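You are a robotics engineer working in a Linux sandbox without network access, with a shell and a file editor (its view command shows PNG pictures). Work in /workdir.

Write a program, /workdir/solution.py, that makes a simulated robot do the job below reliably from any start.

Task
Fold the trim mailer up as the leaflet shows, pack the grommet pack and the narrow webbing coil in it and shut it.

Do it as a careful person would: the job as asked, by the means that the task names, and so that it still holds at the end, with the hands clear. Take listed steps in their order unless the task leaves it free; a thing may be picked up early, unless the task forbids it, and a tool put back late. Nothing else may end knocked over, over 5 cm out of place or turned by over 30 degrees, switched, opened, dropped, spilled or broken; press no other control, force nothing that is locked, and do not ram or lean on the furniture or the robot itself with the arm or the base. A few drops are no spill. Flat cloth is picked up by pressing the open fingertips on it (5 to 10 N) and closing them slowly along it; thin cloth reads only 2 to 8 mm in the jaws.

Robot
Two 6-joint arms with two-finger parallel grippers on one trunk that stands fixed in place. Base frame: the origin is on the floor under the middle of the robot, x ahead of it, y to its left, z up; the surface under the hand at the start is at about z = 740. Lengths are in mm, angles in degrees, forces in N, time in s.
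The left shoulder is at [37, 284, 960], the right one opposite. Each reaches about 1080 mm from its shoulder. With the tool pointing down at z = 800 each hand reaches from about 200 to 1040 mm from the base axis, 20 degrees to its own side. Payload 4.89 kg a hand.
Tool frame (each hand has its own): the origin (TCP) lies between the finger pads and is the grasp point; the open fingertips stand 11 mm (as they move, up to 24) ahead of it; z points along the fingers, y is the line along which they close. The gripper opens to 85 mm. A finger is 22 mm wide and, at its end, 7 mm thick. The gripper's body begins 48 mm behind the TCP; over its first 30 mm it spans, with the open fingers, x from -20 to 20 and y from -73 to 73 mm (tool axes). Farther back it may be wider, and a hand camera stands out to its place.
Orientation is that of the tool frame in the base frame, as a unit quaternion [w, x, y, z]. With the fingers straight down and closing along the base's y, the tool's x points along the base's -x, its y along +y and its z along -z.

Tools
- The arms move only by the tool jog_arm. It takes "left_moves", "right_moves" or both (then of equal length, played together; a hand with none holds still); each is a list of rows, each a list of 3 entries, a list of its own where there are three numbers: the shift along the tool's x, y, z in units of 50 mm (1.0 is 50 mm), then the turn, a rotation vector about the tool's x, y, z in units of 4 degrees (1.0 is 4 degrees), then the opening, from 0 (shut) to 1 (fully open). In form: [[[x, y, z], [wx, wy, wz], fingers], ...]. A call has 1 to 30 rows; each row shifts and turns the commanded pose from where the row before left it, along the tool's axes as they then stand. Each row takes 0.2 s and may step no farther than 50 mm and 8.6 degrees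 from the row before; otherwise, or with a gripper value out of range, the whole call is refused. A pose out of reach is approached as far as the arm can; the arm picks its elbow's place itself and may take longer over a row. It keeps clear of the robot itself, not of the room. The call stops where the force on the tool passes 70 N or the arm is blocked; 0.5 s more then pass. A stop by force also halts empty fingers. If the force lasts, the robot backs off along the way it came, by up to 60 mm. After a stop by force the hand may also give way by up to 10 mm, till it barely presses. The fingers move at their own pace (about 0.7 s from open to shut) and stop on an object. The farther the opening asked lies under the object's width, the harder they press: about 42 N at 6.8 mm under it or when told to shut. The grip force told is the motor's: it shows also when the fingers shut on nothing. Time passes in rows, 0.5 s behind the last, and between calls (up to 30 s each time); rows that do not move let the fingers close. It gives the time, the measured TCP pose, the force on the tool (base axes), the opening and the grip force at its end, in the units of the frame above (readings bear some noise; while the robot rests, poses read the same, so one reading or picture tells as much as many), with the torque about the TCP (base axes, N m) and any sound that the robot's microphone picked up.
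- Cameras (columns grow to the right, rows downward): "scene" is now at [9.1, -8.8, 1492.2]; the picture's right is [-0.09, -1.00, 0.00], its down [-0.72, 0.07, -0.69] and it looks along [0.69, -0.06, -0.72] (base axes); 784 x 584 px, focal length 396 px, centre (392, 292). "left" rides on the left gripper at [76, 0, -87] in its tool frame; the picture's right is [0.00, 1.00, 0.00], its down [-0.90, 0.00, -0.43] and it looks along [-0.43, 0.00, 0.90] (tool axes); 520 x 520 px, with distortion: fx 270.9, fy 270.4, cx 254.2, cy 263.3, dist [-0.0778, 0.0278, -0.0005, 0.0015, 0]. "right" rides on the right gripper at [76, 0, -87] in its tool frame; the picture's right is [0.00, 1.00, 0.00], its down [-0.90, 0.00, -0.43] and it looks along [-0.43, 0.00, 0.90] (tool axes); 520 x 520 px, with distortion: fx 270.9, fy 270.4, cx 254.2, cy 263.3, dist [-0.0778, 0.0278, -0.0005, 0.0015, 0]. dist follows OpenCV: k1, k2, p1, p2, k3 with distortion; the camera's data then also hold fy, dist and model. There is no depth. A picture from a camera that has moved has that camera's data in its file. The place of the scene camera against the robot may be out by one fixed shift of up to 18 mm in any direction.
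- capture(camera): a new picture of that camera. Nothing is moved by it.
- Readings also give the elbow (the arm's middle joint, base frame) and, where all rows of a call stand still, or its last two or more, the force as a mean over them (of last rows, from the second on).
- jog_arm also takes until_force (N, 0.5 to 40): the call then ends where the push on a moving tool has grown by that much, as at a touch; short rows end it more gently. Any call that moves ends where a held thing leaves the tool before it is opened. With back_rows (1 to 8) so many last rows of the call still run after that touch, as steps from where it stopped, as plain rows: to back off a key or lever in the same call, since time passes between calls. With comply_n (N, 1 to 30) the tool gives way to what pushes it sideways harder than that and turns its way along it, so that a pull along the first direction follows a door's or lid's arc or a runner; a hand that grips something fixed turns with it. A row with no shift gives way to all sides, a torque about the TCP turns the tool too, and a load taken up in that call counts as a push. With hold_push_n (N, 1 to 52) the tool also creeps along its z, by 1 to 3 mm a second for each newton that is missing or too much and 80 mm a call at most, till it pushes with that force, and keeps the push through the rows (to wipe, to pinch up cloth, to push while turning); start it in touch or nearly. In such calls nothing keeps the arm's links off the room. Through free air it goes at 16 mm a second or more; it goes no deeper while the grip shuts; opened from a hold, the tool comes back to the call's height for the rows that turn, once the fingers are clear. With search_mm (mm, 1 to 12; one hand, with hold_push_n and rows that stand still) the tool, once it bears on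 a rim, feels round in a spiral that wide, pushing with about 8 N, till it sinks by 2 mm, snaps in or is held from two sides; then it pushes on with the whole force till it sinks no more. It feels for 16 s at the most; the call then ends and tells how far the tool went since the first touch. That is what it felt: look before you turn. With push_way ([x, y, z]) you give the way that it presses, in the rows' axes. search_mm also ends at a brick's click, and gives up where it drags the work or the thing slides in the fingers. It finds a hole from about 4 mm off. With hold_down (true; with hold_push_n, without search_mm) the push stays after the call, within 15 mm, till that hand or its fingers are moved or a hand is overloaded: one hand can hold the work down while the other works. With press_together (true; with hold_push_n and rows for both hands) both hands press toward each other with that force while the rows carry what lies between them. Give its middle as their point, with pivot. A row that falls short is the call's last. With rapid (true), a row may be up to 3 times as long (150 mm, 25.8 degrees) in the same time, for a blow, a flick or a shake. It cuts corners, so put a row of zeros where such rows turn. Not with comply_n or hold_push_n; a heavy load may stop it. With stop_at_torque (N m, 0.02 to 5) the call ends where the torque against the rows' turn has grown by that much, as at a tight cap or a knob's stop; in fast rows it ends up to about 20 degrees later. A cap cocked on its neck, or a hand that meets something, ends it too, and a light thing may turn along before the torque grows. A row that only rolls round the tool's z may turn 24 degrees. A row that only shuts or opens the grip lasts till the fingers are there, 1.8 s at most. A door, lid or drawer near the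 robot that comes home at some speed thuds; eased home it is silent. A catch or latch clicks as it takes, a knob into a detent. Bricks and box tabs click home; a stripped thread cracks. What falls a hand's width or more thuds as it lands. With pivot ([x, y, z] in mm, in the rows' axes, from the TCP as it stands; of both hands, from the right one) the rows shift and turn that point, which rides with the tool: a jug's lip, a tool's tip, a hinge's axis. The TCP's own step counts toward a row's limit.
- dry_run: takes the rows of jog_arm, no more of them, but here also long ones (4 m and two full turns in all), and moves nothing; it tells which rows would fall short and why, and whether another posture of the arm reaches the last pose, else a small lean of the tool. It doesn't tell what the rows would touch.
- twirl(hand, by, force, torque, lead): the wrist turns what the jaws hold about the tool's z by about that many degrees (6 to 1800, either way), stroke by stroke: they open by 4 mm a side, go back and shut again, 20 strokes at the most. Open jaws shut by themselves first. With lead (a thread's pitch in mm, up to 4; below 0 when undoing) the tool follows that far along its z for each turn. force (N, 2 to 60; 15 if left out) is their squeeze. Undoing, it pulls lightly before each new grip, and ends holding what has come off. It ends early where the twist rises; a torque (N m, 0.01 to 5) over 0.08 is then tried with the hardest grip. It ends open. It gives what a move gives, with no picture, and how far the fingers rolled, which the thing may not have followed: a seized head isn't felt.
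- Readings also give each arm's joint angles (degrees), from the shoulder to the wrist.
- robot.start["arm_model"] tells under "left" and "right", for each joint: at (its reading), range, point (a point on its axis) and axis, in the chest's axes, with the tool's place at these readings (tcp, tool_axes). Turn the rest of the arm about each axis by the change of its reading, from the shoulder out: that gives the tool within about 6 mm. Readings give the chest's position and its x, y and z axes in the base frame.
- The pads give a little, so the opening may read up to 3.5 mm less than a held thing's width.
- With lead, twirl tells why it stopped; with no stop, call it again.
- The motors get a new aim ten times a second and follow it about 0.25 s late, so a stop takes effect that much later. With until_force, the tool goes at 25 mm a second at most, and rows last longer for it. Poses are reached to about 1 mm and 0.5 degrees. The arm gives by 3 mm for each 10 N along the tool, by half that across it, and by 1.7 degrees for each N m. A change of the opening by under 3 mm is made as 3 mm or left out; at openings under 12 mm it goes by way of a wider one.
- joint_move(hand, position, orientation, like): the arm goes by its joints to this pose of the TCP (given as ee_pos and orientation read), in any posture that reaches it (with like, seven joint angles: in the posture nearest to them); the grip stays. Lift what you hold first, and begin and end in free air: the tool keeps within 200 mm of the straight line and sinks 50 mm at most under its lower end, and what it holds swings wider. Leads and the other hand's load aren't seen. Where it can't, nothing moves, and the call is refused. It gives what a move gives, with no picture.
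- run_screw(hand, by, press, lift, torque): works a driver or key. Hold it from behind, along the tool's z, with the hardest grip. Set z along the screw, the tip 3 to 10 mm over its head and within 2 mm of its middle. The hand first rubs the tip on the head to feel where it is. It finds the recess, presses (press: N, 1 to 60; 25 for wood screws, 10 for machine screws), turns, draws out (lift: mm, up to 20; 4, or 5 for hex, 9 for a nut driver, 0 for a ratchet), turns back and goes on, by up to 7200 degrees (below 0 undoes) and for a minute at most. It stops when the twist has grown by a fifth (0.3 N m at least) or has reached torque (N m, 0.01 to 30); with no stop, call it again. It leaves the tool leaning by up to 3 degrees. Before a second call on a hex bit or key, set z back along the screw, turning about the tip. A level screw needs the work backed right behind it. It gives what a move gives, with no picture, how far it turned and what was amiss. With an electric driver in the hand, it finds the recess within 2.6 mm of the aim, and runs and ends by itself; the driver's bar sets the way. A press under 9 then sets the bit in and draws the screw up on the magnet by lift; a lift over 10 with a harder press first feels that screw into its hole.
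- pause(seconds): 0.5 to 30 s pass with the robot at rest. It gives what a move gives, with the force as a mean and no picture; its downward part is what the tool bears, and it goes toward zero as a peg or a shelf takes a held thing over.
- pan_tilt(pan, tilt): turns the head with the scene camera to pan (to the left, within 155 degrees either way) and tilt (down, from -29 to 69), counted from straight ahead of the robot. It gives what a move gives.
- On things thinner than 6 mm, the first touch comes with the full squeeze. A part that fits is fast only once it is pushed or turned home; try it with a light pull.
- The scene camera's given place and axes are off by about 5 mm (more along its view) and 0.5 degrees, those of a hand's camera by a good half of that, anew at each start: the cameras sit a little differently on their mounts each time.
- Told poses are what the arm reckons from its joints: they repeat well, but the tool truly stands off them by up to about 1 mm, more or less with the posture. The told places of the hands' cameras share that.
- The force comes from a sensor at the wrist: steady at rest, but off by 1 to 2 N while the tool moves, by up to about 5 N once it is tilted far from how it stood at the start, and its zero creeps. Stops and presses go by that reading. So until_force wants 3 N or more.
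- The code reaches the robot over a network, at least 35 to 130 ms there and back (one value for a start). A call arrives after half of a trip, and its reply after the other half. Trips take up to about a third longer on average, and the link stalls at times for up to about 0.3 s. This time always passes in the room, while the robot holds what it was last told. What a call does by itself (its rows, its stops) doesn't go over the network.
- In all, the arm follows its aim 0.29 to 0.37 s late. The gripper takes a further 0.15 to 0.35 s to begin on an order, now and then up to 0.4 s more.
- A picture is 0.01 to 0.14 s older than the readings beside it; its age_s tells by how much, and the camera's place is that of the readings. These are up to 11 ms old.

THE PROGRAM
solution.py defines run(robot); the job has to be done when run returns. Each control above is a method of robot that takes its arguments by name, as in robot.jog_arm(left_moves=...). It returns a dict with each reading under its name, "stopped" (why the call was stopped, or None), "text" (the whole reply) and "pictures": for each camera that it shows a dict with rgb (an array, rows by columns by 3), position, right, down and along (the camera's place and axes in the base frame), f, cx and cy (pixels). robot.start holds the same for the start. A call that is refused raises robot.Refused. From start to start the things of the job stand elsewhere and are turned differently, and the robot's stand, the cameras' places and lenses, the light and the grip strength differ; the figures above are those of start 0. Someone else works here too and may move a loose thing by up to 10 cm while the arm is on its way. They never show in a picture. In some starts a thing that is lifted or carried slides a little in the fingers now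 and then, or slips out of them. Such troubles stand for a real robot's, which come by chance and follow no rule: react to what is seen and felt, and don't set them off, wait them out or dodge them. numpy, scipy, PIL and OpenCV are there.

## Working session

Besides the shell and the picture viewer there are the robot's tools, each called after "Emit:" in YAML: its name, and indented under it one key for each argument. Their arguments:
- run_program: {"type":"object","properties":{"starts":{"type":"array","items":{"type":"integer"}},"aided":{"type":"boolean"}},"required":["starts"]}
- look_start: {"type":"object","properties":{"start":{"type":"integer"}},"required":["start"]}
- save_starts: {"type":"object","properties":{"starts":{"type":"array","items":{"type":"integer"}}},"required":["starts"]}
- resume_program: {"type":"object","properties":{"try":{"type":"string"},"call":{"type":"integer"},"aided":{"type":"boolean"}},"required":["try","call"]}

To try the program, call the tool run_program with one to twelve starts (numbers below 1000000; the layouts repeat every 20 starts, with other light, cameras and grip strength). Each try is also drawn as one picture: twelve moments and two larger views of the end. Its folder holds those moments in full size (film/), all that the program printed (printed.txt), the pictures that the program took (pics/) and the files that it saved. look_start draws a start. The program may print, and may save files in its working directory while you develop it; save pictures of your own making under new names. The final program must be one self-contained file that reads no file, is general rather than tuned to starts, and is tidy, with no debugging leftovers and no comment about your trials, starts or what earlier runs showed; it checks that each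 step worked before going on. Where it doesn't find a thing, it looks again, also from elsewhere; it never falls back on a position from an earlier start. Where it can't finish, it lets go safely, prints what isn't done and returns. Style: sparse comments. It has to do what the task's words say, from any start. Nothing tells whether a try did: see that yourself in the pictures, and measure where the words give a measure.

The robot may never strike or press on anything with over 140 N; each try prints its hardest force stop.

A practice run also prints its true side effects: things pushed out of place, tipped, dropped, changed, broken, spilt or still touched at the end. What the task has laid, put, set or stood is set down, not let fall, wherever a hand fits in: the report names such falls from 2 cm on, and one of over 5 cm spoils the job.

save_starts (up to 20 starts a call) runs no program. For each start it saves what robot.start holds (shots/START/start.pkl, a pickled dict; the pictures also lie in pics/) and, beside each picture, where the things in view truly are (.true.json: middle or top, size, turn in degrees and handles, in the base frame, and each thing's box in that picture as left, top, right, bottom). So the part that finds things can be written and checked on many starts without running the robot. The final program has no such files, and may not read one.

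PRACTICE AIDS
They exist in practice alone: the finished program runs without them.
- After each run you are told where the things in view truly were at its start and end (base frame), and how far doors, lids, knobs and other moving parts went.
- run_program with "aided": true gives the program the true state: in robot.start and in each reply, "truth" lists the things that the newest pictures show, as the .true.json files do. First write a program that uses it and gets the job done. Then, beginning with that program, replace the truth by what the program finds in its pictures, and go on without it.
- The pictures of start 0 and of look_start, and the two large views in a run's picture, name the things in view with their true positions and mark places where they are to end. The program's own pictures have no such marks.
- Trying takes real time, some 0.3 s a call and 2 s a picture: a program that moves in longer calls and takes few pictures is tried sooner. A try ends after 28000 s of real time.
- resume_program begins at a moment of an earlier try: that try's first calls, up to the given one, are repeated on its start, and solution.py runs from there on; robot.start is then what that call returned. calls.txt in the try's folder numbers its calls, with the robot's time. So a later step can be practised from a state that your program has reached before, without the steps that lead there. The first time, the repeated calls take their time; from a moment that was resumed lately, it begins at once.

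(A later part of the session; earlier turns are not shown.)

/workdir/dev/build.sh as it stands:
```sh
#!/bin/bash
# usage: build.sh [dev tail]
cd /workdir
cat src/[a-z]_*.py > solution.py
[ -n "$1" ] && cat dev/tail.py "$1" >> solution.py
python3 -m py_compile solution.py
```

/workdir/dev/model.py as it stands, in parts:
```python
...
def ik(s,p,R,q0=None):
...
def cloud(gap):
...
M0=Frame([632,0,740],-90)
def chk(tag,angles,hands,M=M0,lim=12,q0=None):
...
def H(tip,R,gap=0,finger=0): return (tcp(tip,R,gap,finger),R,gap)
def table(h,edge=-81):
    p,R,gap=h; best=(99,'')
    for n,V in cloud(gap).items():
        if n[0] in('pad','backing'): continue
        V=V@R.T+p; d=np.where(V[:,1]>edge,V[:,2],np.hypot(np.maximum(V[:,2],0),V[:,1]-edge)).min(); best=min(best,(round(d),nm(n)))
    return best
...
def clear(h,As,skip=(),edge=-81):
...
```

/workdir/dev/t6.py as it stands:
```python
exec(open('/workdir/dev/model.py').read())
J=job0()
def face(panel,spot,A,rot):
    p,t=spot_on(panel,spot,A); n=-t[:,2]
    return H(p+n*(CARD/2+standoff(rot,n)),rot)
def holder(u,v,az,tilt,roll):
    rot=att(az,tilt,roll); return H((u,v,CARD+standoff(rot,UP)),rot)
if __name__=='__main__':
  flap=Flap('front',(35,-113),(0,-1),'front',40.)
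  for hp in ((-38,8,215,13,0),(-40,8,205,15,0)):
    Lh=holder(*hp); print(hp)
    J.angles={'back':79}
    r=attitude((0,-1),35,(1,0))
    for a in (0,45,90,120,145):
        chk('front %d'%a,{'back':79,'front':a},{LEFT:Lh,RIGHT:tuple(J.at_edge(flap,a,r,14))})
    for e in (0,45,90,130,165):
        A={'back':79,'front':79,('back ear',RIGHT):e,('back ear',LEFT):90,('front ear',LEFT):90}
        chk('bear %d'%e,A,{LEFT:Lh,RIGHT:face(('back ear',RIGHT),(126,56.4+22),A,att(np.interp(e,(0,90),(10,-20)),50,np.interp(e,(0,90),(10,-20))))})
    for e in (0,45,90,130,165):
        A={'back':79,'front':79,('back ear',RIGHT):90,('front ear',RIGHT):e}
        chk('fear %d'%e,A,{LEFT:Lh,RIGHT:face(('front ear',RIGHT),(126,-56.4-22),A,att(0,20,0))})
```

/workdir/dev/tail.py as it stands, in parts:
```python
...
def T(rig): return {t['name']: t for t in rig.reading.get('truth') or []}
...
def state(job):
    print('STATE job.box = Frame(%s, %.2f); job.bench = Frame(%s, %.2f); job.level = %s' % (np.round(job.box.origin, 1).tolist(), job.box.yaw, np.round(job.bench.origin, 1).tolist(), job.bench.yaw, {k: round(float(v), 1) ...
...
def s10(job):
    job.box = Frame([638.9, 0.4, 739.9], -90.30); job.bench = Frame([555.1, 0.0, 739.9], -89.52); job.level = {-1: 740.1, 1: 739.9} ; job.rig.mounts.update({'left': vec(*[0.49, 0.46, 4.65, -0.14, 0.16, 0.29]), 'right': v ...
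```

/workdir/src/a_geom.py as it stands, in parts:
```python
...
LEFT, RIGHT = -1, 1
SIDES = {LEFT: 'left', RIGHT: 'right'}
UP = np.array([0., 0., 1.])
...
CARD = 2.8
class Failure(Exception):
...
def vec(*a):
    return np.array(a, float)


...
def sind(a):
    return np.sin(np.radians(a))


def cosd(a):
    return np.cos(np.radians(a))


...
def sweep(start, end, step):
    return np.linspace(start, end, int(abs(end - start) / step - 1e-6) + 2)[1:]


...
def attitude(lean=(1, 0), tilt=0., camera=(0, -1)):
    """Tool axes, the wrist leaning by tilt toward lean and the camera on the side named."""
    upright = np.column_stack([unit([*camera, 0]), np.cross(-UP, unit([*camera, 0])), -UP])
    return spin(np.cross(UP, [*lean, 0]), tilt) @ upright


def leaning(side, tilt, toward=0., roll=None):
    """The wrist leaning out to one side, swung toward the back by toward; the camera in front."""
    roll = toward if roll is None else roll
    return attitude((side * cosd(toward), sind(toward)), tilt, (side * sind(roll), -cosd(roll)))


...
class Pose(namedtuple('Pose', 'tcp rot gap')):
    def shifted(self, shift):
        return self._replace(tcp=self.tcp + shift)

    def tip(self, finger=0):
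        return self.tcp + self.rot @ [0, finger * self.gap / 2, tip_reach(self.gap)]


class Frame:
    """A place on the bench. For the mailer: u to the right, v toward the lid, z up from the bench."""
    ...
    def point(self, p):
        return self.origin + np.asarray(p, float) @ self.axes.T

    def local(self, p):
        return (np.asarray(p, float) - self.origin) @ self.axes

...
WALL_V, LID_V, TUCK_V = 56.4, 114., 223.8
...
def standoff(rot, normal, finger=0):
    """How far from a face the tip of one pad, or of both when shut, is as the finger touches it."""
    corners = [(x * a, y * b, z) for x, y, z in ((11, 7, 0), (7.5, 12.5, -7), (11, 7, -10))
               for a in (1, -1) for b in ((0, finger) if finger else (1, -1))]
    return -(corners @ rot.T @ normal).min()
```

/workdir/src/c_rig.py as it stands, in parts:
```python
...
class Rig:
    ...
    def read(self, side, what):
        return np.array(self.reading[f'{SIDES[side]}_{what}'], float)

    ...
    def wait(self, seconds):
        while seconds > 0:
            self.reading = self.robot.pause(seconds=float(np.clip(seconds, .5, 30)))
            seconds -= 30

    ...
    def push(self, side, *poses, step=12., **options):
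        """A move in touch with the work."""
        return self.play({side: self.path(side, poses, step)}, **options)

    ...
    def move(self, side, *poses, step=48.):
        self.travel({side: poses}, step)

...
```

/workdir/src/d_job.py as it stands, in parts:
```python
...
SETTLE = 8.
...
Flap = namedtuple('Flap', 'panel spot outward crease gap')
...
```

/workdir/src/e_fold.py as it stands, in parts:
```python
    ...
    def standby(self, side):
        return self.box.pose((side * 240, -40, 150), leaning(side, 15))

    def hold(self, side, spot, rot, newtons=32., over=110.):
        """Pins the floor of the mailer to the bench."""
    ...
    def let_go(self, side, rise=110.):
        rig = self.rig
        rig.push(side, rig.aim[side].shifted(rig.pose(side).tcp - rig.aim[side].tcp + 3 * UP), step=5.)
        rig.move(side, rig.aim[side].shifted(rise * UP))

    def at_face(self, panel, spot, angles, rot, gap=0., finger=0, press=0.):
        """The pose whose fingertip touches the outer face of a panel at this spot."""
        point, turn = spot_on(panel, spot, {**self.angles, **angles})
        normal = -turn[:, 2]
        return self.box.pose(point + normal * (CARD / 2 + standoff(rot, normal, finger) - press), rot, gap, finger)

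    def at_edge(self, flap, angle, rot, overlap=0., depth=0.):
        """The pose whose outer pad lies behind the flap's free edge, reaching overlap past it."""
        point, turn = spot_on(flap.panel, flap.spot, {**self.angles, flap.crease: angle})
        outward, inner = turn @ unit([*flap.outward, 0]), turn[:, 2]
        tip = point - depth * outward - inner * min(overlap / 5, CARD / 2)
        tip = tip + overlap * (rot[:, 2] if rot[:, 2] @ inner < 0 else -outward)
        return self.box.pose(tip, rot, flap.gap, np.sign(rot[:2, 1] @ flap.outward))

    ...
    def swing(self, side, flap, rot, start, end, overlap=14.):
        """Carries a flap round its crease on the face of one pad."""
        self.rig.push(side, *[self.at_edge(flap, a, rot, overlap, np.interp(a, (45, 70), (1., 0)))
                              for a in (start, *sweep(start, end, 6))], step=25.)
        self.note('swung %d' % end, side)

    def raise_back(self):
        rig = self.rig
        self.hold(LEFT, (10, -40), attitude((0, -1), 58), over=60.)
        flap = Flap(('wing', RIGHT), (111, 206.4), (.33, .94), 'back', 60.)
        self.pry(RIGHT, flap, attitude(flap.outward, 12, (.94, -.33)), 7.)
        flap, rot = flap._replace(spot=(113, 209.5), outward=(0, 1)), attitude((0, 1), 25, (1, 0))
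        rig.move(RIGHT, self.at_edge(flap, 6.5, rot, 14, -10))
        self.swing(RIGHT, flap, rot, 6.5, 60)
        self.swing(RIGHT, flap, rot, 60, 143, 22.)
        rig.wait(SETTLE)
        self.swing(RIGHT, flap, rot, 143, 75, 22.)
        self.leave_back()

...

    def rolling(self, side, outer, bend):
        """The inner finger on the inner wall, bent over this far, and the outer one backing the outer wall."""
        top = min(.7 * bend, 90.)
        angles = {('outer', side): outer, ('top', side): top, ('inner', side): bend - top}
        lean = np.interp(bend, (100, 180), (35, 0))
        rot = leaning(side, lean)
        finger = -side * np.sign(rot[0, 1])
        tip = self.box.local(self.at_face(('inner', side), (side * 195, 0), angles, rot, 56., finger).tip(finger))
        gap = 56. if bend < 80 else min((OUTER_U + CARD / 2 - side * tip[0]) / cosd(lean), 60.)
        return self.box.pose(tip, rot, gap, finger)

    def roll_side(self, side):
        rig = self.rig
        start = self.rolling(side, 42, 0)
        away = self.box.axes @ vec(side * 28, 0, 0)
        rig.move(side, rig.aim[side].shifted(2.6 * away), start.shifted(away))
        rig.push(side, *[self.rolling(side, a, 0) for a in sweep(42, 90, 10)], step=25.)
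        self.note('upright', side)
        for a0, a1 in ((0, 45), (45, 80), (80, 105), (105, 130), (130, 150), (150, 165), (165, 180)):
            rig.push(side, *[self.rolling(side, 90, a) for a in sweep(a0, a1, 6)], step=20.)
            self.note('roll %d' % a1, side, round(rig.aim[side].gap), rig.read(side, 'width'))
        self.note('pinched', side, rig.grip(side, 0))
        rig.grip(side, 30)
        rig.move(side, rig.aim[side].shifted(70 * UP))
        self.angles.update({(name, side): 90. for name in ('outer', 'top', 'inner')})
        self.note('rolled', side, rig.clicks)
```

View /workdir/z.png

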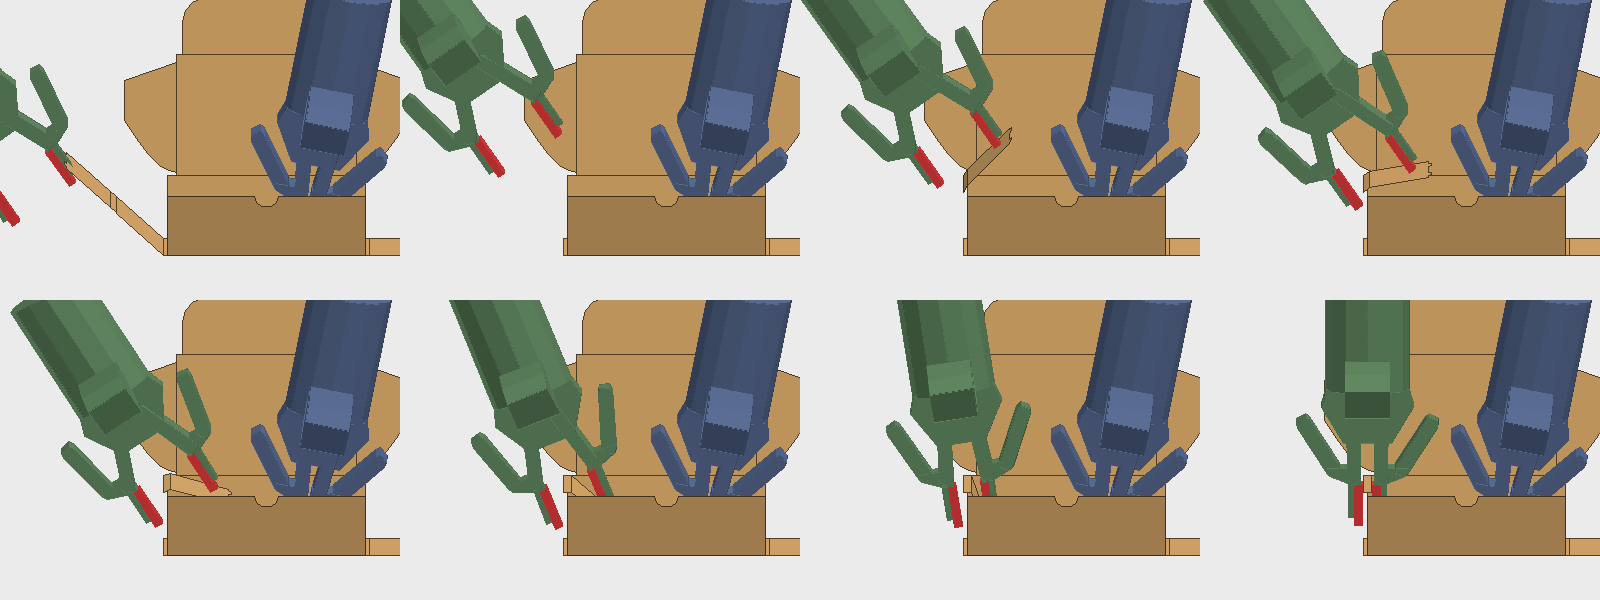

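Emit:
resume_program:
  try: "019_start10"
  call: 42
  aided: true

```text
start 10: the program ran to its end; ended at 236 s after 77 calls; force stops 0; side effects: to box is still touched; picture: runs/020_start10/film.png
truly, at the start (base frame, mm): trim mailer middle [726.0, 7.0, 741.0], turned -100.0 degrees; grommet pack middle [918.0, -275.0, 748.0], turned -109.0 degrees; trim mailer inside top [730.0, 6.0, 743.0], turned -100.0 degrees; narrow webbing coil middle [861.0, 225.0, 748.0], turned -125.0 degrees; trim mailer left inner wall middle [757.0, 191.0, 741.0], turned to 0.0 degrees (shut 90.0, open 0.0); trim mailer left wall top middle [752.0, 159.0, 741.0], turned to 0.0 degrees (shut 90.0, open 0.0); trim mailer left front ear middle [662.0, 134.0, 741.0], turned to -0.0 degrees (shut 90.0, open 0.0); trim mailer left outer wall middle [746.0, 128.0, 741.0], turned to -0.0 degrees (shut 90.0, open 0.0); trim mailer left back ear middle [828.0, 106.0, 741.0], turned to 0.0 degrees (shut 90.0, open 0.0); trim mailer right inner wall middle [695.0, -177.0, 741.0], turned to 0.0 degrees (shut 90.0, open 0.0); trim mailer front wall middle [642.0, 21.0, 741.0], turned to 0.0 degrees (shut 90.0, open 0.0); trim mailer right wall top middle [700.0, -146.0, 741.0], turned to 0.0 degrees (shut 90.0, open 0.0); trim mailer right outer wall middle [705.0, -114.0, 741.0], turned to -0.0 degrees (shut 90.0, open 0.0); trim mailer left lid wing middle [911.0, 80.0, 741.0], turned to 0.0 degrees (shut 90.0, open 0.0); trim mailer right front ear middle [624.0, -92.0, 741.0], turned to -0.0 degrees (shut 90.0, open 0.0); trim mailer back wall middle [810.0, -8.0, 741.0], turned to -0.0 degrees (shut 90.0, open 0.0)
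truly, at the end (base frame, mm): trim mailer middle [641.0, 0.0, 741.0], turned -90.0 degrees; grommet pack middle [918.0, -275.0, 748.0], turned -109.0 degrees; trim mailer inside top [645.0, 0.0, 743.0], turned -90.0 degrees; narrow webbing coil middle [861.0, 225.0, 748.0], turned -125.0 degrees; trim mailer right back ear middle [686.0, -93.0, 777.0], turned to 83.2 degrees (shut 90.0, open 0.0); trim mailer right front ear middle [600.0, -90.0, 775.0], turned to 88.2 degrees (shut 90.0, open 0.0); trim mailer back wall middle [709.0, 0.0, 768.0], turned to 66.7 degrees (shut 90.0, open 0.0); trim mailer front wall middle [576.0, 1.0, 769.0], turned to 72.3 degrees (shut 90.0, open 0.0); trim mailer left front ear middle [600.0, 91.0, 775.0], turned to 87.9 degrees (shut 90.0, open 0.0); trim mailer right outer wall middle [641.0, -122.0, 742.0], turned to 0.1 degrees (shut 90.0, open 0.0); trim mailer left back ear middle [686.0, 93.0, 777.0], turned to 83.6 degrees (shut 90.0, open 0.0); trim mailer left lid wing middle [742.0, 103.0, 846.0], turned to 0.1 degrees (shut 90.0, open 0.0); trim mailer left outer wall middle [642.0, 123.0, 742.0], turned to 0.8 degrees (shut 90.0, open 0.0); trim mailer right wall top middle [641.0, -154.0, 742.0], turned to 0.0 degrees (shut 90.0, open 0.0); trim mailer lid middle [742.0, 0.0, 846.0], turned to 0.9 degrees (shut 90.0, open 0.0); trim mailer left wall top middle [642.0, 155.0, 742.0], turned to 0.8 degrees (shut 90.0, open 0.0)
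truly, parts that move: trim mailer left inner wall turns from 90 (shut) to 0 (open) degrees: 0 at the start, -1.1 to 9.2 on the way, 0.8 at the end; trim mailer left wall top turns from 90 (shut) to 0 (open) degrees: 0 at the start, -1.2 to 9.9 on the way, 0.8 at the end; trim mailer left front ear turns from 90 (shut) to 0 (open) degrees: -0 at the start, -14.3 to 172 on the way, 87.9 at the end; trim mailer left outer wall turns from 90 (shut) to 0 (open) degrees: -0 at the start, -0 to 10.3 on the way, 0.8 at the end; trim mailer left back ear turns from 90 (shut) to 0 (open) degrees: 0 at the start, -1.2 to 163.7 on the way, 83.6 at the end; trim mailer right inner wall turns from 90 (shut) to 0 (open) degrees: 0 at the start, 0 to 0 on the way, 0 at the end; trim mailer front wall turns from 90 (shut) to 0 (open) degrees: 0 at the start, 0 to 141.7 on the way, 72.3 at the end; trim mailer right wall top turns from 90 (shut) to 0 (open) degrees: 0 at the start, 0 to 0 on the way, 0 at the end
2 LBe=84 LFe=88 Li=3 Lo=2 Lt=3 RBe=83 RFe=88 | 641,0 y-90 | L(-5,1,-0) R(3,-4,32) [-182.2    0.1   16.8]  
196.3 pry 8 1.7 | B=67 F=72 LBe=84 LFe=88 Li=4 Lo=4 Lt=4 RBe=83 RFe=88 | 641,0 y-90 | L(-4,-0,-1) R(3,-4,32) [-181.3    0.1   24. ]  
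197.5 pry 13 2.0 | B=67 F=72 LBe=84 LFe=88 Li=6 Lo=7 Lt=6 RBe=83 RFe=88 | 641,0 y-90 | L(-3,0,-1) R(3,-3,31) [-179.1    0.3   33.9]  
198.6 pry 20 2.6 | B=67 F=72 LBe=84 LFe=88 Li=9 Lo=10 Lt=10 RBe=83 RFe=88 | 641,0 y-90 | L(-3,1,-1) R(3,-3,31) [-174.    -0.    47.6]  
199.7 pry 30 2.9 | B=67 F=72 LBe=84 LFe=88 RBe=83 RFe=88 | 641,0 y-90 | L(0,-0,-0) R(3,-3,32) [-164.5    0.4   65.6]  
201.0 pry 45 3.7 | B=67 F=72 LBe=84 LFe=88 RBe=83 RFe=88 | 641,0 y-90 | L(-0,-1,-0) R(3,-3,32) [-145.5   -0.5   88.2]  
202.7 pried | B=67 F=72 LBe=84 LFe=88 RBe=83 RFe=88 | 641,0 y-90 | L(1,-1,-0) R(3,-3,32)   
206.4 swung 50 | B=67 F=72 LBe=84 LFe=88 RBe=83 RFe=88 | 641,0 y-90 | L(-0,1,-1) R(3,-3,32) [-137.7   -0.1   91.3]  
208.3 swung 80 | B=67 F=72 LBe=84 LFe=88 RBe=83 RFe=88 | 641,0 y-90 | L(-0,-1,-1) R(2,-3,32) [-85.5   0.6 113.7]  
210.0 swung 100 | B=67 F=72 LBe=84 LFe=88 RBe=83 RFe=88 | 641,0 y-90 | L(-0,1,-0) R(2,-3,32) [-49.3   1.  114.4]  
213.0 swung 40 | B=67 F=72 LBe=84 LFe=88 RBe=83 RFe=88 | 641,0 y-90 | L(0,1,-0) R(3,-3,32) [-150.2    0.2   72.7]  
217.1 upright | B=67 F=72 LBe=84 LFe=88 RBe=83 RFe=88 | 641,0 y-90 | L(-0,-1,-1) R(2,-2,31) [-123.6    0.3   86.9]  
219.4 roll 45 56 56.4 | B=67 F=72 LBe=84 LFe=88 RBe=83 RFe=88 | 641,0 y-90 | L(0,-1,-0) R(2,-3,32) [-88.2  -0.   76.6]  
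222.0 roll 80 53 52.4 | B=67 F=72 LBe=84 LFe=88 RBe=83 RFe=88 | 641,0 y-90 | L(0,0,0) R(2,-2,32) [-72.4   0.4  55.5]  
223.7 roll 105 52 52.8 | B=67 F=72 LBe=84 LFe=88 RBe=83 RFe=88 | 641,0 y-90 | L(-0,-0,-0) R(2,-3,31) [-72.8  -0.   38.8]  
226.1 roll 130 40 39.6 | B=67 F=72 LBe=84 LFe=88 RBe=83 RFe=88 | 641,0 y-90 | L(-0,-1,0) R(2,-2,31) [-75.8   0.   28.9]  
228.6 roll 150 29 28.4 | B=67 F=72 LBe=84 LFe=88 RBe=83 RFe=88 | 641,0 y-90 | L(0,-1,-0) R(2,-3,32) [-80.5   0.7  24. ]  
230.8 roll 165 19 19.2 | B=67 F=72 LBe=84 LFe=88 RBe=83 RFe=88 | 641,0 y-90 | L(1,-1,-0) R(2,-2,31) [-84.9  -0.2  22.8]  
232.1 roll 180 10 10.4 | B=67 F=72 LBe=84 LFe=88 RBe=83 RFe=88 | 641,0 y-90 | L(2,-1,-0) R(2,-2,31) [-89.5  -0.4  22. ]  
233.4 pinched 2.8 | B=67 F=72 LBe=84 LFe=90 RBe=83 RFe=88 | 641,0 y-90 | L(1,1,1) R(2,-2,31) [-89.6  -0.3  22.7]  
235.9 rolled 0 | B=67 F=72 LBe=84 LFe=88 RBe=83 RFe=88 | 641,0 y-90 | L(0,0,0) R(2,-2,31) [-89.8  -0.3  93. ]
```

```bash
cd /workdir; cat runs/020_start10/printed.txt
```

```text
105.0 held | B=79 | 639,0 y-90 | L(-4,-5,32) R(0,-0,-0) [-44.4  13.2   4.1]  
112.1 swung 60 | B=79 F=58 | 639,0 y-90 | L(-3,-4,31) R(0,-3,-5) [ 35.6 -62.2  47.1]  
115.6 swung 136 | B=79 F=132 Rlidwg=2 | 640,0 y-90 | L(-3,-4,31) R(2,-4,2) [ 35.7 -10.7  45.4]  
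116.7 swung 142 | B=79 F=137 LFe=-3 RFe=-3 Rlidwg=2 | 640,0 y-90 | L(-3,-4,31) R(2,-6,4) [35.6 -8.1 43.1]  
117.9 swung 148 | B=79 F=141 LFe=-11 RFe=-11 Rlidwg=2 | 640,0 y-90 | L(-3,-3,31) R(3,-8,8) [35.7 -6.1 41. ]  
126.4 waited | B=79 F=142 LFe=-14 RFe=-14 | 640,0 y-90 | L(-3,-3,30) R(3,-6,6)   
129.9 swung 70 | B=79 F=84 | 640,0 y-90 | L(-3,-3,31) R(-0,0,-1) [ 35.3 -55.1  52.4]  
138.8 ear 90 | B=81 F=84 RBe=91 | 640,0 y-90 | L(-2,-3,31) R(1,0,1) [97.1 24.9 29.4]  
140.3 ear 150 | B=72 F=84 RBe=148 | 640,0 y-90 | L(-2,-3,31) R(2,-0,1) [62.2 36.7 27.7]  
141.4 ear 170 | B=67 F=84 RBe=164 | 640,0 y-90 | L(-3,-3,31) R(1,-1,1) [55.4 46.2 25.3]  
142.9 ear left | B=67 F=84 RBe=84 | 640,0 y-90 | L(-3,-3,31) R(0,0,-1)   
147.1 ear 90 | B=67 F=89 RBe=83 RFe=92 | 640,0 y-90 | L(-3,-3,31) R(1,-1,-1) [ 98.9 -24.9  28.9]  
148.7 ear 150 | B=67 F=77 RBe=83 RFe=155 | 640,0 y-90 | L(-2,-3,31) R(-0,0,-0) [ 63.5 -33.9  26.9]  
149.8 ear 170 | B=67 F=71 RBe=83 RFe=172 | 640,0 y-90 | L(-3,-3,31) R(0,1,0) [ 56.1 -45.6  25. ]  
151.3 ear left | B=67 F=71 RBe=83 RFe=89 | 640,0 y-90 | L(-2,-3,30) R(-0,-0,-1)   
166.0 held | B=67 F=71 RBe=83 RFe=88 | 640,0 y-90 | L(0,-0,1) R(3,-4,32) [30.9  8.2  3.5]  
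172.1 ear 90 | B=80 F=71 LBe=90 RBe=83 RFe=88 | 640,0 y-90 | L(-0,2,1) R(3,-4,32) [-97.3  25.2  29.1]  
173.6 ear 150 | B=74 F=71 LBe=147 RBe=83 RFe=88 | 641,0 y-90 | L(0,1,2) R(3,-4,32) [-62.9  36.8  26.1]  
174.8 ear 170 | B=67 F=71 LBe=164 RBe=83 RFe=88 | 641,0 y-90 | L(2,-0,1) R(3,-4,32) [-56.   46.5  24.2]  
176.3 ear left | B=67 F=71 LBe=84 RBe=83 RFe=88 | 641,0 y-90 | L(1,1,0) R(3,-4,32)   
180.5 ear 90 | B=67 F=88 LBe=84 LFe=90 RBe=83 RFe=88 | 641,0 y-90 | L(-1,-1,0) R(3,-4,32) [-99.3 -23.8  29.1]  
182.0 ear 150 | B=67 F=78 LBe=84 LFe=153 RBe=83 RFe=88 | 641,0 y-90 | L(-0,1,0) R(3,-4,32) [-64.3 -32.8  27.1]  
183.3 ear 170 | B=67 F=73 LBe=84 LFe=172 RBe=83 RFe=88 | 641,0 y-90 | L(-1,1,1) R(3,-4,32) [-56.8 -44.4  25. ]  
184.8 ear left | B=67 F=72 LBe=84 LFe=88 RBe=83 RFe=88 | 641,0 y-90 | L(0,0,0) R(3,-3,31)   
192.1 edge [ 0.1  0.6 -0.2] | B=67 F=72 LBe=84 LFe=88 RBe=83 RFe=88 | 641,0 y-90 | L(-1,-2,-0) R(3,-4,32) [-183.3    0.1    7.6]  stopped in row 9 (left hand): the force on the too
193.0 pry 0 1.1 | B=67 F=72 LBe=84 LFe=88 RBe=83 RFe=88 | 641,0 y-90 | L(-3,1,-0) R(3,-4,32) [-183.2    0.2    7.6]  
194.1 pry 2 1.7 | B=67 F=72 LBe=84 LFe=88 RBe=83 RFe=88 | 641,0 y-90 | L(-5,0,-0) R(3,-4,32) [-182.6    0.4   11.5]  
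195.2 pry 4 1.7 | B=67 F=72 LBe=84 LFe=88 Li=3 Lo=2 Lt=3 RBe=83 RFe=88 | 641,0 y-90 | L(-5,1,-0) R(3,-4,32) [-182.2    0.1   16.8]  
196.3 pry 8 1.7 | B=67 F=72 LBe=84 LFe=88 Li=4 Lo=4 Lt=4 RBe=83 RFe=88 | 641,0 y-90 | L(-4,-0,-1) R(3,-4,32) [-181.3    0.1   24. ]  
197.5 pry 13 2.0 | B=67 F=72 LBe=84 LFe=88 Li=6 Lo=7 Lt=6 RBe=83 RFe=88 | 641,0 y-90 | L(-3,0,-1) R(3,-3,31) [-179.1    0.3   33.9]  
198.6 pry 20 2.6 | B=67 F=72 LBe=84 LFe=88 Li=9 Lo=10 Lt=10 RBe=83 RFe=88 | 641,0 y-90 | L(-3,1,-1) R(3,-3,31) [-174.    -0.    47.6]  
199.7 pry 30 2.9 | B=67 F=72 LBe=84 LFe=88 RBe=83 RFe=88 | 641,0 y-90 | L(0,-0,-0) R(3,-3,32) [-164.5    0.4   65.6]  
201.0 pry 45 3.7 | B=67 F=72 LBe=84 LFe=88 RBe=83 RFe=88 | 641,0 y-90 | L(-0,-1,-0) R(3,-3,32) [-145.5   -0.5   88.2]  
202.7 pried | B=67 F=72 LBe=84 LFe=88 RBe=83 RFe=88 | 641,0 y-90 | L(1,-1,-0) R(3,-3,32)   
206.4 swung 50 | B=67 F=72 LBe=84 LFe=88 RBe=83 RFe=88 | 641,0 y-90 | L(-0,1,-1) R(3,-3,32) [-137.7   -0.1   91.3]  
208.3 swung 80 | B=67 F=72 LBe=84 LFe=88 RBe=83 RFe=88 | 641,0 y-90 | L(-0,-1,-1) R(2,-3,32) [-85.5   0.6 113.7]  
210.0 swung 100 | B=67 F=72 LBe=84 LFe=88 RBe=83 RFe=88 | 641,0 y-90 | L(-0,1,-0) R(2,-3,32) [-49.3   1.  114.4]  
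213.0 swung 40 | B=67 F=72 LBe=84 LFe=88 RBe=83 RFe=88 | 641,0 y-90 | L(0,1,-0) R(3,-3,32) [-150.2    0.2   72.7]  
217.1 upright | B=67 F=72 LBe=84 LFe=88 RBe=83 RFe=88 | 641,0 y-90 | L(-0,-1,-1) R(2,-2,31) [-123.6    0.3   86.9]  
219.4 roll 45 56 56.4 | B=67 F=72 LBe=84 LFe=88 RBe=83 RFe=88 | 641,0 y-90 | L(0,-1,-0) R(2,-3,32) [-88.2  -0.   76.6]  
222.0 roll 80 53 52.4 | B=67 F=72 LBe=84 LFe=88 RBe=83 RFe=88 | 641,0 y-90 | L(0,0,0) R(2,-2,32) [-72.4   0.4  55.5]  
223.7 roll 105 52 52.8 | B=67 F=72 LBe=84 LFe=88 RBe=83 RFe=88 | 641,0 y-90 | L(-0,-0,-0) R(2,-3,31) [-72.8  -0.   38.8]  
226.1 roll 130 40 39.6 | B=67 F=72 LBe=84 LFe=88 RBe=83 RFe=88 | 641,0 y-90 | L(-0,-1,0) R(2,-2,31) [-75.8   0.   28.9]  
228.6 roll 150 29 28.4 | B=67 F=72 LBe=84 LFe=88 RBe=83 RFe=88 | 641,0 y-90 | L(0,-1,-0) R(2,-3,32) [-80.5   0.7  24. ]  
230.8 roll 165 19 19.2 | B=67 F=72 LBe=84 LFe=88 RBe=83 RFe=88 | 641,0 y-90 | L(1,-1,-0) R(2,-2,31) [-84.9  -0.2  22.8]  
232.1 roll 180 10 10.4 | B=67 F=72 LBe=84 LFe=88 RBe=83 RFe=88 | 641,0 y-90 | L(2,-1,-0) R(2,-2,31) [-89.5  -0.4  22. ]  
233.4 pinched 2.8 | B=67 F=72 LBe=84 LFe=90 RBe=83 RFe=88 | 641,0 y-90 | L(1,1,1) R(2,-2,31) [-89.6  -0.3  22.7]  
235.9 rolled 0 | B=67 F=72 LBe=84 LFe=88 RBe=83 RFe=88 | 641,0 y-90 | L(0,0,0) R(2,-2,31) [-89.8  -0.3  93. ]  
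```

```bash
cd /workdir
cat > dev/t8.py <<'E'
exec(open('/workdir/dev/t6.py').read().split("if __name__")[0])
import itertools
res=[]
for tilt,tw,roll in itertools.product((45,55,62),(15,30,45),(-30,0,30,60,90,120)):
    rot=leaning(RIGHT,tilt,tw,roll); c=[]
    for a in (60,68,90,120,145):
        A={'back':a}; h=face('back',(72,56.4+46),A,rot)
        c.append(clear(h,[{'back':max(a,68)}]))
    q,e=ik(RIGHT,M0.point(h[0]),M0.axes@rot)
    res.append((min(c),tilt,tw,roll,np.round(c),e<1))
for r in sorted(res,key=lambda r:-r[0])[:12]: print(r)
E
python3 dev/t8.py
```

```text
(np.float64(8.77138340321405), 62, 45, 0, array([16.,  9., 14., 14., 12.]), np.True_)
(np.float64(7.6036847594031585), 62, 45, -30, array([14.,  8., 12., 13., 14.]), np.True_)
(np.float64(6.339926857745308), 62, 45, 30, array([13.,  6., 15., 16., 13.]), np.True_)
(np.float64(4.975749459378841), 55, 45, 0, array([12.,  5., 14., 15., 14.]), np.True_)
(np.float64(4.023036647239241), 55, 45, -30, array([11.,  4., 11., 14., 15.]), np.True_)
(np.float64(2.050001121780298), 62, 30, -30, array([ 8.,  2.,  8.,  9., 10.]), np.True_)
(np.float64(1.0397245541700681), 62, 30, 0, array([ 8.,  1., 11., 12., 10.]), np.True_)
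(np.float64(0.8007818830057722), 62, 30, 120, array([ 7.,  1.,  4., 11., 13.]), np.True_)
(np.float64(-0.21575947669302953), 55, 45, 30, array([ 6., -0., 14., 17., 15.]), np.True_)
(np.float64(-0.22924854163435548), 62, 15, 120, array([ 1., -0.,  3.,  5., 10.]), np.True_)
(np.float64(-0.3910109513507991), 45, 45, 0, array([ 7., -0., 12., 16., 16.]), np.True_)
(np.float64(-0.7456216235862058), 62, 45, 120, array([ 6., -1.,  9., 16., 10.]), np.True_)
```

```bash
cd /workdir; python3 - <<'E'
s=open('src/e_fold.py').read()
a=s.index("        self.swing(RIGHT, flap, rot, 60, 143, 22.)"); b=s.index("    def rolling")
new='''        self.swing(RIGHT, flap, rot, 60, 130, 22.)
        self.swing(RIGHT, flap, rot, 130, 60, 22.)
        rot = leaning(RIGHT, 62, 45, 0)

        def pose(angle, press=0.):
            return self.at_face('back', (72, WALL_V + 46), {'back': angle}, rot, press=press)
        start = pose(50)
        rig.move(RIGHT, rig.aim[RIGHT].shifted(self.box.axes @ vec(60, 15, -10)), start.shifted(-100 * start.rot[:, 2]), start)
        self.note('behind', RIGHT)
        rig.push(RIGHT, *[pose(a) for a in sweep(50, 136, 8)], step=25.)
        self.note('136', RIGHT)
        rig.push(RIGHT, *[pose(a) for a in sweep(136, 150, 4)], step=25.)
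        self.note('150', RIGHT)
        rig.wait(SETTLE)
        self.note('waited', RIGHT)
        rig.push(RIGHT, *[pose(a) for a in sweep(150, 70, 10)], step=25.)
        rig.move(RIGHT, rig.aim[RIGHT].shifted(-100 * start.rot[:, 2]), self.standby(RIGHT))
        self.angles['back'] = 84.
        self.let_go(LEFT, 60.)

    def raise_front(self):
        rig = self.rig
        self.hold(LEFT, (-45, 13), leaning(LEFT, 15, -30, 0))
        flap, rot = Flap('front', (35, -113), (0, -1), 'front', 40.), attitude((0, -1), 35, (1, 0))
        start = self.at_edge(flap, -4, rot, 14, -8)
        rig.move(RIGHT, start.shifted(self.box.axes @ vec(30, -20, 70)), start.shifted(self.box.axes @ vec(0, -5, 15)), start)
        self.swing(RIGHT, flap, rot, -4, 136)
        self.swing(RIGHT, flap, rot, 136, 153)
        rig.wait(SETTLE)
        self.note('waited')
        self.swing(RIGHT, flap, rot, 153, 70)
        rig.move(RIGHT, rig.aim[RIGHT].shifted(self.box.axes @ vec(0, -25, 45)))
        self.angles['front'] = 84.

    def fold_ear(self, side, wall):
        """Sweeps an ear round with the shut fingertips, far enough for it to stay square."""
        rig, ear = self.rig, (wall + ' ear', side)
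        spot = side * 129, (WALL_V + 12) * (1 if wall == 'back' else -1)

        def pose(angle, press=0.):
            rot = leaning(side, 45, np.interp(angle, (0, 90), (10, -20))) if wall == 'back' else leaning(side, 15)
            return self.at_face(ear, spot, {ear: angle}, rot, press=press)
        start = pose(0, -14)
        rig.move(side, start.shifted(start.rot[:, 2] * -80), start)
        for a0, a1 in ((0, 90), (90, 160)):
            rig.push(side, *[pose(a) for a in sweep(a0, a1, 15)], step=20.)
            self.note('ear %d' % a1, side)
        rig.wait(3)
        rig.push(side, *[pose(a) for a in sweep(160, 70, 20)], step=25.)
        self.note('ear back')
        rig.move(side, rig.aim[side].shifted(60 * UP + (self.box.axes @ vec(side * 40, -15, 0) if wall == 'back' else 0)))
        self.angles[ear] = 90.

    def fold_ears(self, side):
        rig = self.rig
        rig.move(side, self.standby(side))
        self.fold_ear(side, 'back')
        self.fold_ear(side, 'front')
        rig.move(side, self.standby(side))

    def draw_to_edge(self, side):
        """Slides the mailer by the foot of its front wall till the side flaps overhang the bench."""
        rig, rot = self.rig, leaning(side, 15, 60, 0)
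        foot = vec(0, CARD / 2 - WALL_V + standoff(rot, vec(0, 1, 0)), 6 + standoff(rot, UP))
        way = vec(0, 35 - self.bench.local(self.box.origin)[1], 0)
        rig.move(side, self.box.pose(foot + vec(0, 25, 25), rot), self.box.pose(foot + vec(0, 6, 0), rot))
        rig.push(side, self.box.pose(foot + way, rot), step=9.)
        self.box = Frame(self.box.point(way), self.box.yaw)
        rig.move(side, self.box.pose(foot + vec(0, 20, 10), rot), self.box.pose(foot + vec(0, 20, 110), rot), self.standby(side))
        self.note('drawn')

    def under_side(self, side, angle):
        """The shut fingers under the overhanging front edge of a side wall."""
        rot, wall = leaning(side, 50, -57, 33), ('outer', side)
        slope = rot[:, 2] @ vec(-side * sind(angle), 0, cosd(angle))
        return self.at_face(wall, (side * 133, angle / 9 - 56), {wall: angle}, rot, press=min(16 * slope, 0))

    def raise_side(self, side):
        rig, start = self.rig, self.under_side(side, -8)
        rig.move(side, start.shifted(self.box.axes @ vec(0, -40, 50)), start.shifted(self.box.axes @ vec(0, -25, 0)), start)
        for a0, a1 in ((-8, 15), (15, 45), (45, 75), (75, 92), (92, 35)):
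            rig.push(side, *[self.under_side(side, a) for a in sweep(a0, a1, 8)], step=20.)
            self.note('side %d' % a1, side)

'''
s=s[:a]+new+s[b:]
s=s.replace("rig.move(side, rig.aim[side].shifted(2.6 * away), start.shifted(away))","rig.move(side, rig.aim[side].shifted(self.box.axes @ vec(side * 10, -35, -5)),\n                 start.shifted(away + self.box.axes @ vec(side * 15, -90, 0)), start.shifted(away))")
s=s.replace("self.rolling(side, 42, 0)","self.rolling(side, 40, 0)").replace("sweep(42, 90, 10)","sweep(40, 90, 10)")
open('src/e_fold.py','w').write(s)
E
cat > dev/t7.py <<'E'
exec(open('/workdir/dev/t6.py').read().split("if __name__")[0])
M=Frame([590,0,740],-90)
for side in (LEFT,RIGHT):
    rot=leaning(-side,13,-30,0); Lh=H((-side*30,8,CARD+standoff(rot,UP)),rot)
    A={'back':84,'front':84,**{(w+' ear',s):90 for w in('front','back') for s in SIDES}}; J.angles=A
    for a in (0,15,30,45,60,90):
        p=J.under_side(side,a)
        chk('side %d'%a,{**A,('outer',side):a},{-side:Lh,side:tuple(p)},M); 
        if a==0: print(table(tuple(p),-35), J.under_side(side,-8).tip(), np.vstack(list(cloud(0).values())).dot(p.rot.T).__add__(p.tcp)[lambda_:=slice(None)][:,1].max())
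J.angles={'back':84,'front':84}
for wall in ('back','front'):
  for e in (0,45,90,125,160):
    ear=(wall+' ear',RIGHT); rot=leaning(RIGHT, 45, np.interp(e, (0, 90), (10, -20))) if wall == 'back' else leaning(RIGHT, 15)
    p=J.at_face(ear,(129,(WALL_V+12)*(1 if wall=='back' else -1)),{ear:e},rot)
    chk(wall+str(e),{**J.angles,('back ear',RIGHT):90,ear:e},{RIGHT:tuple(p),LEFT:holder(-45,13,210,15,0)},M)
E
python3 dev/t7.py
```

```text
side 0 R[base:padL 0, front earR:couplerL 9, back earR:couplerL 10] low followerL 39 q[21, 105, 153, 82, 22] | L[outerL:padR 4, topL:backingR 8, innerL:backingR 11] low camera -22 q[8, 138, 242, 71, -17] | hands 155 arms 197
(31, 'couplerR') [-128.70592349  -56.88888889  -31.9230437 ] -46.2575692083698
side 15 R[base:padL 0, front earR:couplerL 9, back earR:couplerL 10] low followerL 39 q[21, 105, 153, 82, 22] | L[outerL:padR 5, topL:padR 7, innerL:followerR 8] low camera -10 q[7, 139, 241, 70, -18] | hands 155 arms 198
side 30 R[base:padL 0, front earR:couplerL 9, back earR:couplerL 10] low followerL 39 q[21, 105, 153, 82, 22] | L[outerL:padL 5, topL:padR 8, innerL:padR 9] low camera 4 q[7, 140, 238, 70, -18] | hands 149 arms 195
side 45 R[base:padL 0, front earR:couplerL 9, back earR:couplerL 10] low followerL 39 q[21, 105, 153, 82, 22] | L[outerL:padL 2, topL:padL 6, innerL:linkR 8] low camera 19 q[7, 140, 236, 71, -17] | hands 138 arms 189
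side 60 R[base:padL 0, front earR:couplerL 9, back earR:couplerL 10] low followerL 39 q[21, 105, 153, 82, 22] | L[outerL:backingL 0, topL:padL 5, innerL:padL 8] low camera 31 q[9, 140, 233, 72, -16] | hands 125 arms 180
side 90 R[base:padL 0, front earR:couplerL 9, back earR:couplerL 10] low followerL 39 q[21, 105, 153, 82, 22] | L[front:backingL 7, front earL:backingL 3, outerL:backingL -0, topL:backingL 6, innerL:padL 10] low camera 44 q[12, 138, 229, 74, -14] | hands 100 arms 159
side 0 L[base:padR 0, front earL:couplerR 9, back earL:couplerR 10] low followerR 39 q[21, 105, 153, 82, 22] | R[outerR:padL 4, topR:backingL 8, innerR:backingL 11] low camera -22 q[8, 138, 242, 71, -17] | hands 155 arms 197
(31, 'couplerL') [128.70592349 -56.88888889 -31.9230437 ] -46.2575692083698
side 15 L[base:padR 0, front earL:couplerR 9, back earL:couplerR 10] low followerR 39 q[21, 105, 153, 82, 22] | R[outerR:padL 5, topR:padL 7, innerR:followerL 8] low camera -10 q[7, 139, 240, 70, -18] | hands 155 arms 198
side 30 L[base:padR 0, front earL:couplerR 9, back earL:couplerR 10] low followerR 39 q[21, 105, 153, 82, 22] | R[outerR:padR 5, topR:padL 8, innerR:padL 9] low camera 4 q[7, 140, 238, 70, -18] | hands 149 arms 195
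side 45 L[base:padR 0, front earL:couplerR 9, back earL:couplerR 10] low followerR 39 q[21, 105, 153, 82, 22] | R[outerR:padR 2, topR:padR 6, innerR:linkL 8] low camera 19 q[7, 140, 236, 71, -17] | hands 138 arms 189
side 60 L[base:padR 0, front earL:couplerR 9, back earL:couplerR 10] low followerR 39 q[21, 105, 153, 82, 22] | R[outerR:backingR 0, topR:padR 5, innerR:padR 8] low camera 31 q[9, 140, 233, 72, -16] | hands 126 arms 180
side 90 L[base:padR 0, front earL:couplerR 9, back earL:couplerR 10] low followerR 39 q[21, 105, 153, 82, 22] | R[front:backingR 7, front earR:backingR 3, outerR:backingR -0, topR:backingR 6, innerR:padR 10] low camera 44 q[12, 138, 229, 74, -14] | hands 100 arms 159
back0 R[back earR:padR 0, outerR:padL 6] low couplerL 23 q[-3, 99, 130, 46, -18] | L[base:padR 0] low followerR 39 q[19, 107, 155, 80, 20] | hands 158 arms 219
back45 R[back earR:padR -0, outerR:padL 7] low couplerL 26 q[-3, 114, 155, 45, 3] | L[base:padR 0] low followerR 39 q[19, 107, 155, 80, 20] | hands 145 arms 206
back90 R[base:padL 12, back earR:padR -0, outerR:padL 10] low couplerL 29 q[1, 122, 182, 49, 29] | L[base:padR 0] low followerR 39 q[19, 107, 155, 80, 20] | hands 113 arms 172
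back125 R[base:padL 9, back earR:padR -0, outerR:backingL 11] low couplerL 28 q[4, 120, 184, 50, 32] | L[base:padR 0] low followerR 39 q[19, 107, 155, 80, 20] | hands 88 arms 147
back160 R[base:padL 8, back earR:padR 0, wingR:block 6] low couplerL 27 q[6, 117, 183, 50, 34] | L[base:padR 0] low followerR 39 q[19, 107, 155, 80, 20] | hands 72 arms 130
front0 R[front earR:padL -1, outerR:padL 8] low followerL 46 q[11, 122, 152, 75, 11] | L[base:padR 0] low followerR 39 q[19, 107, 155, 80, 20] | hands 106 arms 160
front45 R[front earR:backingR -0, outerR:padL 11] low followerL 49 q[10, 118, 149, 75, 10] | L[base:padR 0] low followerR 39 q[19, 107, 155, 80, 20] | hands 97 arms 152
front90 R[front earR:backingR 0] low followerL 52 q[12, 112, 147, 75, 13] | L[base:padR 0] low followerR 39 q[19, 107, 155, 80, 20] | hands 69 arms 123
front125 R[front earR:backingR 0] low followerL 52 q[15, 110, 147, 75, 15] | L[base:padR 0] low followerR 39 q[19, 107, 155, 80, 20] | hands 47 arms 101
front160 R[base:padL 11, front:linkL 9, front earR:padR 0] low followerL 50 q[17, 111, 148, 76, 18] | L[base:padR 0] low followerR 39 q[19, 107, 155, 80, 20] | hands 28 arms 82
```

```bash
cd /workdir; sed -i 's/press=min(16 \* slope, 0)/press=min(11 * slope, 0)/; s/leaning(side, 45, np.interp(angle, (0, 90), (10, -20)))/leaning(side, 49, np.interp(angle, (0, 90), (10, -20)))/' src/e_fold.py
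cat >> dev/tail.py <<'E'
def need(rig, name, lo):
    t = T(rig).get('trim mailer ' + name)
    if t and t['now'] < lo: raise Failure('%s only %.0f' % (name, t['now']))
E
cat > dev/e1.py <<'E'

@guarded
def run(job, rig):
    s10(job)
    job.raise_back(); need(rig, 'back wall', 70)
    job.raise_front(); need(rig, 'front wall', 70)
    job.fold_ears(RIGHT); need(rig, 'right back ear', 75); need(rig, 'right front ear', 75)
    job.let_go(LEFT, 10)
    job.draw_to_edge(LEFT)
    job.hold(RIGHT, (30, 8), leaning(RIGHT, 13, -30, 0))
    job.fold_ears(LEFT)
    state(job)
    job.raise_side(LEFT); need(rig, 'left outer wall', 30)
    job.roll_side(LEFT)
E
dev/build.sh dev/e1.py
```

```text
(no output)
```

Emit:
resume_program:
  try: "016_start10"
  call: 14
  aided: true

```text
start 10: the program ran to its end; ended at 60 s after 22 calls; force stops 0; side effects: to box is still touched; picture: runs/021_start10/film.png
truly, at the start (base frame, mm): trim mailer middle [726.0, 7.0, 741.0], turned -100.0 degrees; grommet pack middle [918.0, -275.0, 748.0], turned -109.0 degrees; trim mailer inside top [730.0, 6.0, 743.0], turned -100.0 degrees; narrow webbing coil middle [861.0, 225.0, 748.0], turned -125.0 degrees; trim mailer left inner wall middle [757.0, 191.0, 741.0], turned to 0.0 degrees (shut 90.0, open 0.0); trim mailer left wall top middle [752.0, 159.0, 741.0], turned to 0.0 degrees (shut 90.0, open 0.0); trim mailer left front ear middle [662.0, 134.0, 741.0], turned to -0.0 degrees (shut 90.0, open 0.0); trim mailer left outer wall middle [746.0, 128.0, 741.0], turned to -0.0 degrees (shut 90.0, open 0.0); trim mailer left back ear middle [828.0, 106.0, 741.0], turned to 0.0 degrees (shut 90.0, open 0.0); trim mailer right inner wall middle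 [695.0, -177.0, 741.0], turned to 0.0 degrees (shut 90.0, open 0.0); trim mailer front wall middle [642.0, 21.0, 741.0], turned to 0.0 degrees (shut 90.0, open 0.0); trim mailer right wall top middle [700.0, -146.0, 741.0], turned to 0.0 degrees (shut 90.0, open 0.0); trim mailer right outer wall middle [705.0, -114.0, 741.0], turned to -0.0 degrees (shut 90.0, open 0.0); trim mailer left lid wing middle [911.0, 80.0, 741.0], turned to 0.0 degrees (shut 90.0, open 0.0); trim mailer right front ear middle [624.0, -92.0, 741.0], turned to -0.0 degrees (shut 90.0, open 0.0); trim mailer back wall middle [810.0, -8.0, 741.0], turned to -0.0 degrees (shut 90.0, open 0.0)
truly, at the end (base frame, mm): trim mailer middle [639.0, 0.0, 741.0], turned -90.0 degrees; grommet pack middle [918.0, -275.0, 748.0], turned -109.0 degrees; trim mailer inside top [643.0, 0.0, 743.0], turned -90.0 degrees; narrow webbing coil middle [861.0, 225.0, 748.0], turned -125.0 degrees; trim mailer front wall middle [554.0, 1.0, 742.0], turned to 0.4 degrees (shut 90.0, open 0.0); trim mailer right lid wing middle [754.0, -104.0, 838.0], turned to 1.5 degrees (shut 90.0, open 0.0); trim mailer right front ear middle [554.0, -114.0, 742.0], turned to 0.0 degrees (shut 90.0, open 0.0); trim mailer right back ear middle [709.0, -115.0, 765.0], turned to 0.2 degrees (shut 90.0, open 0.0); trim mailer right outer wall middle [638.0, -122.0, 742.0], turned to 0.1 degrees (shut 90.0, open 0.0); trim mailer left front ear middle [556.0, 116.0, 742.0], turned to 0.0 degrees (shut 90.0, open 0.0); trim mailer back wall middle [711.0, 0.0, 766.0], turned to 57.6 degrees (shut 90.0, open 0.0); trim mailer left outer wall middle [640.0, 123.0, 742.0], turned to 0.0 degrees (shut 90.0, open 0.0); trim mailer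 right wall top middle [638.0, -154.0, 742.0], turned to 0.0 degrees (shut 90.0, open 0.0); trim mailer lid middle [755.0, -1.0, 837.0], turned to 1.1 degrees (shut 90.0, open 0.0); trim mailer tuck flap middle [797.0, -1.0, 906.0], turned to -0.0 degrees (shut 90.0, open 0.0); trim mailer left wall top middle [640.0, 155.0, 742.0], turned to 0.0 degrees (shut 90.0, open 0.0)
truly, parts that move: trim mailer left inner wall turns from 90 (shut) to 0 (open) degrees: 0 at the start, 0 to 0 on the way, 0 at the end; trim mailer left wall top turns from 90 (shut) to 0 (open) degrees: 0 at the start, 0 to 0 on the way, 0 at the end; trim mailer left front ear turns from 90 (shut) to 0 (open) degrees: -0 at the start, -0 to -0 on the way, 0 at the end; trim mailer left outer wall turns from 90 (shut) to 0 (open) degrees: -0 at the start, -0 to -0 on the way, 0 at the end; trim mailer left back ear turns from 90 (shut) to 0 (open) degrees: 0 at the start, 0 to 0.1 on the way, 0.1 at the end; trim mailer right inner wall turns from 90 (shut) to 0 (open) degrees: 0 at the start, 0 to 0 on the way, 0 at the end; trim mailer front wall turns from 90 (shut) to 0 (open) degrees: 0 at the start, 0 to 0.4 on the way, 0.4 at the end; trim mailer right wall top turns from 90 (shut) to 0 (open) degrees: 0 at the start, 0 to 0 on the way, 0 at the end
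 28.7 held |  | 639,1 y-90 | L(-4,-6,32) R(-0,0,0) [ 11.  -39.5  12.1]  
 34.7 edge [-0.  -0.3 -0.4] |  | 639,1 y-90 | L(-3,-3,32) R(0,2,1) [101.7 178.8   7.3]  stopped in row 8 (right hand): the force on the to
 35.6 pry 0 1.4 |  | 639,1 y-90 | L(-3,-3,32) R(-0,4,1) [101.6 178.6   7.5]  
 36.7 pry 2 2.3 |  | 639,1 y-90 | L(-3,-4,32) R(-1,6,-0) [101.6 178.   12.5]  
 37.9 pry 4 2.7 | B=2 lid=2 Rlidwg=2 | 639,1 y-90 | L(-3,-4,32) R(-0,7,0) [101.5 177.3  18.6]  
 39.0 pry 8 2.8 | B=4 lid=4 Rlidwg=3 | 639,0 y-90 | L(-3,-4,32) R(-0,6,-0) [101.6 176.4  27.5]  
 40.1 pry 13 3.1 | B=7 lid=7 Rlidwg=5 | 639,0 y-90 | L(-3,-4,32) R(1,6,0) [101.4 174.   39.9]  
 41.2 pry 20 3.2 | B=12 lid=11 Rlidwg=5 | 639,0 y-90 | L(-3,-4,32) R(1,6,0) [101.4 168.3  57.3]  
 42.3 pry 30 3.1 | B=19 lid=14 Rlidwg=6 | 639,0 y-90 | L(-3,-3,32) R(2,5,0) [101.9 157.7  80.8]  
 43.6 pry 45 2.8 | B=33 lid=14 Rlidwg=7 | 639,0 y-90 | L(-3,-4,32) R(2,4,1) [101.9 135.  112. ]  
 46.3 pried | B=10 | 639,0 y-90 | L(-3,-4,32) R(-0,0,0)   
 50.4 swung 60 | B=53 lid=10 Rlidwg=4 | 639,0 y-90 | L(-1,-6,32) R(0,1,-2) [113.2 101.  133. ]  
 53.8 swung 130 | B=124 lid=8 Rlidwg=5 | 639,0 y-90 | L(-1,-5,32) R(-1,1,1) [112.5 -53.7 116. ]  
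 57.1 swung 60 | B=59 Rlidwg=2 | 639,0 y-90 | L(-1,-5,32) R(0,-0,0) [112.7  97.8 126.1]  
FAILURE the right hand did not get where it was sent (None)
 60.2 fail | B=58 Rlidwg=2 | 639,0 y-90 | L(-1,-5,32) R(0,0,0)
```

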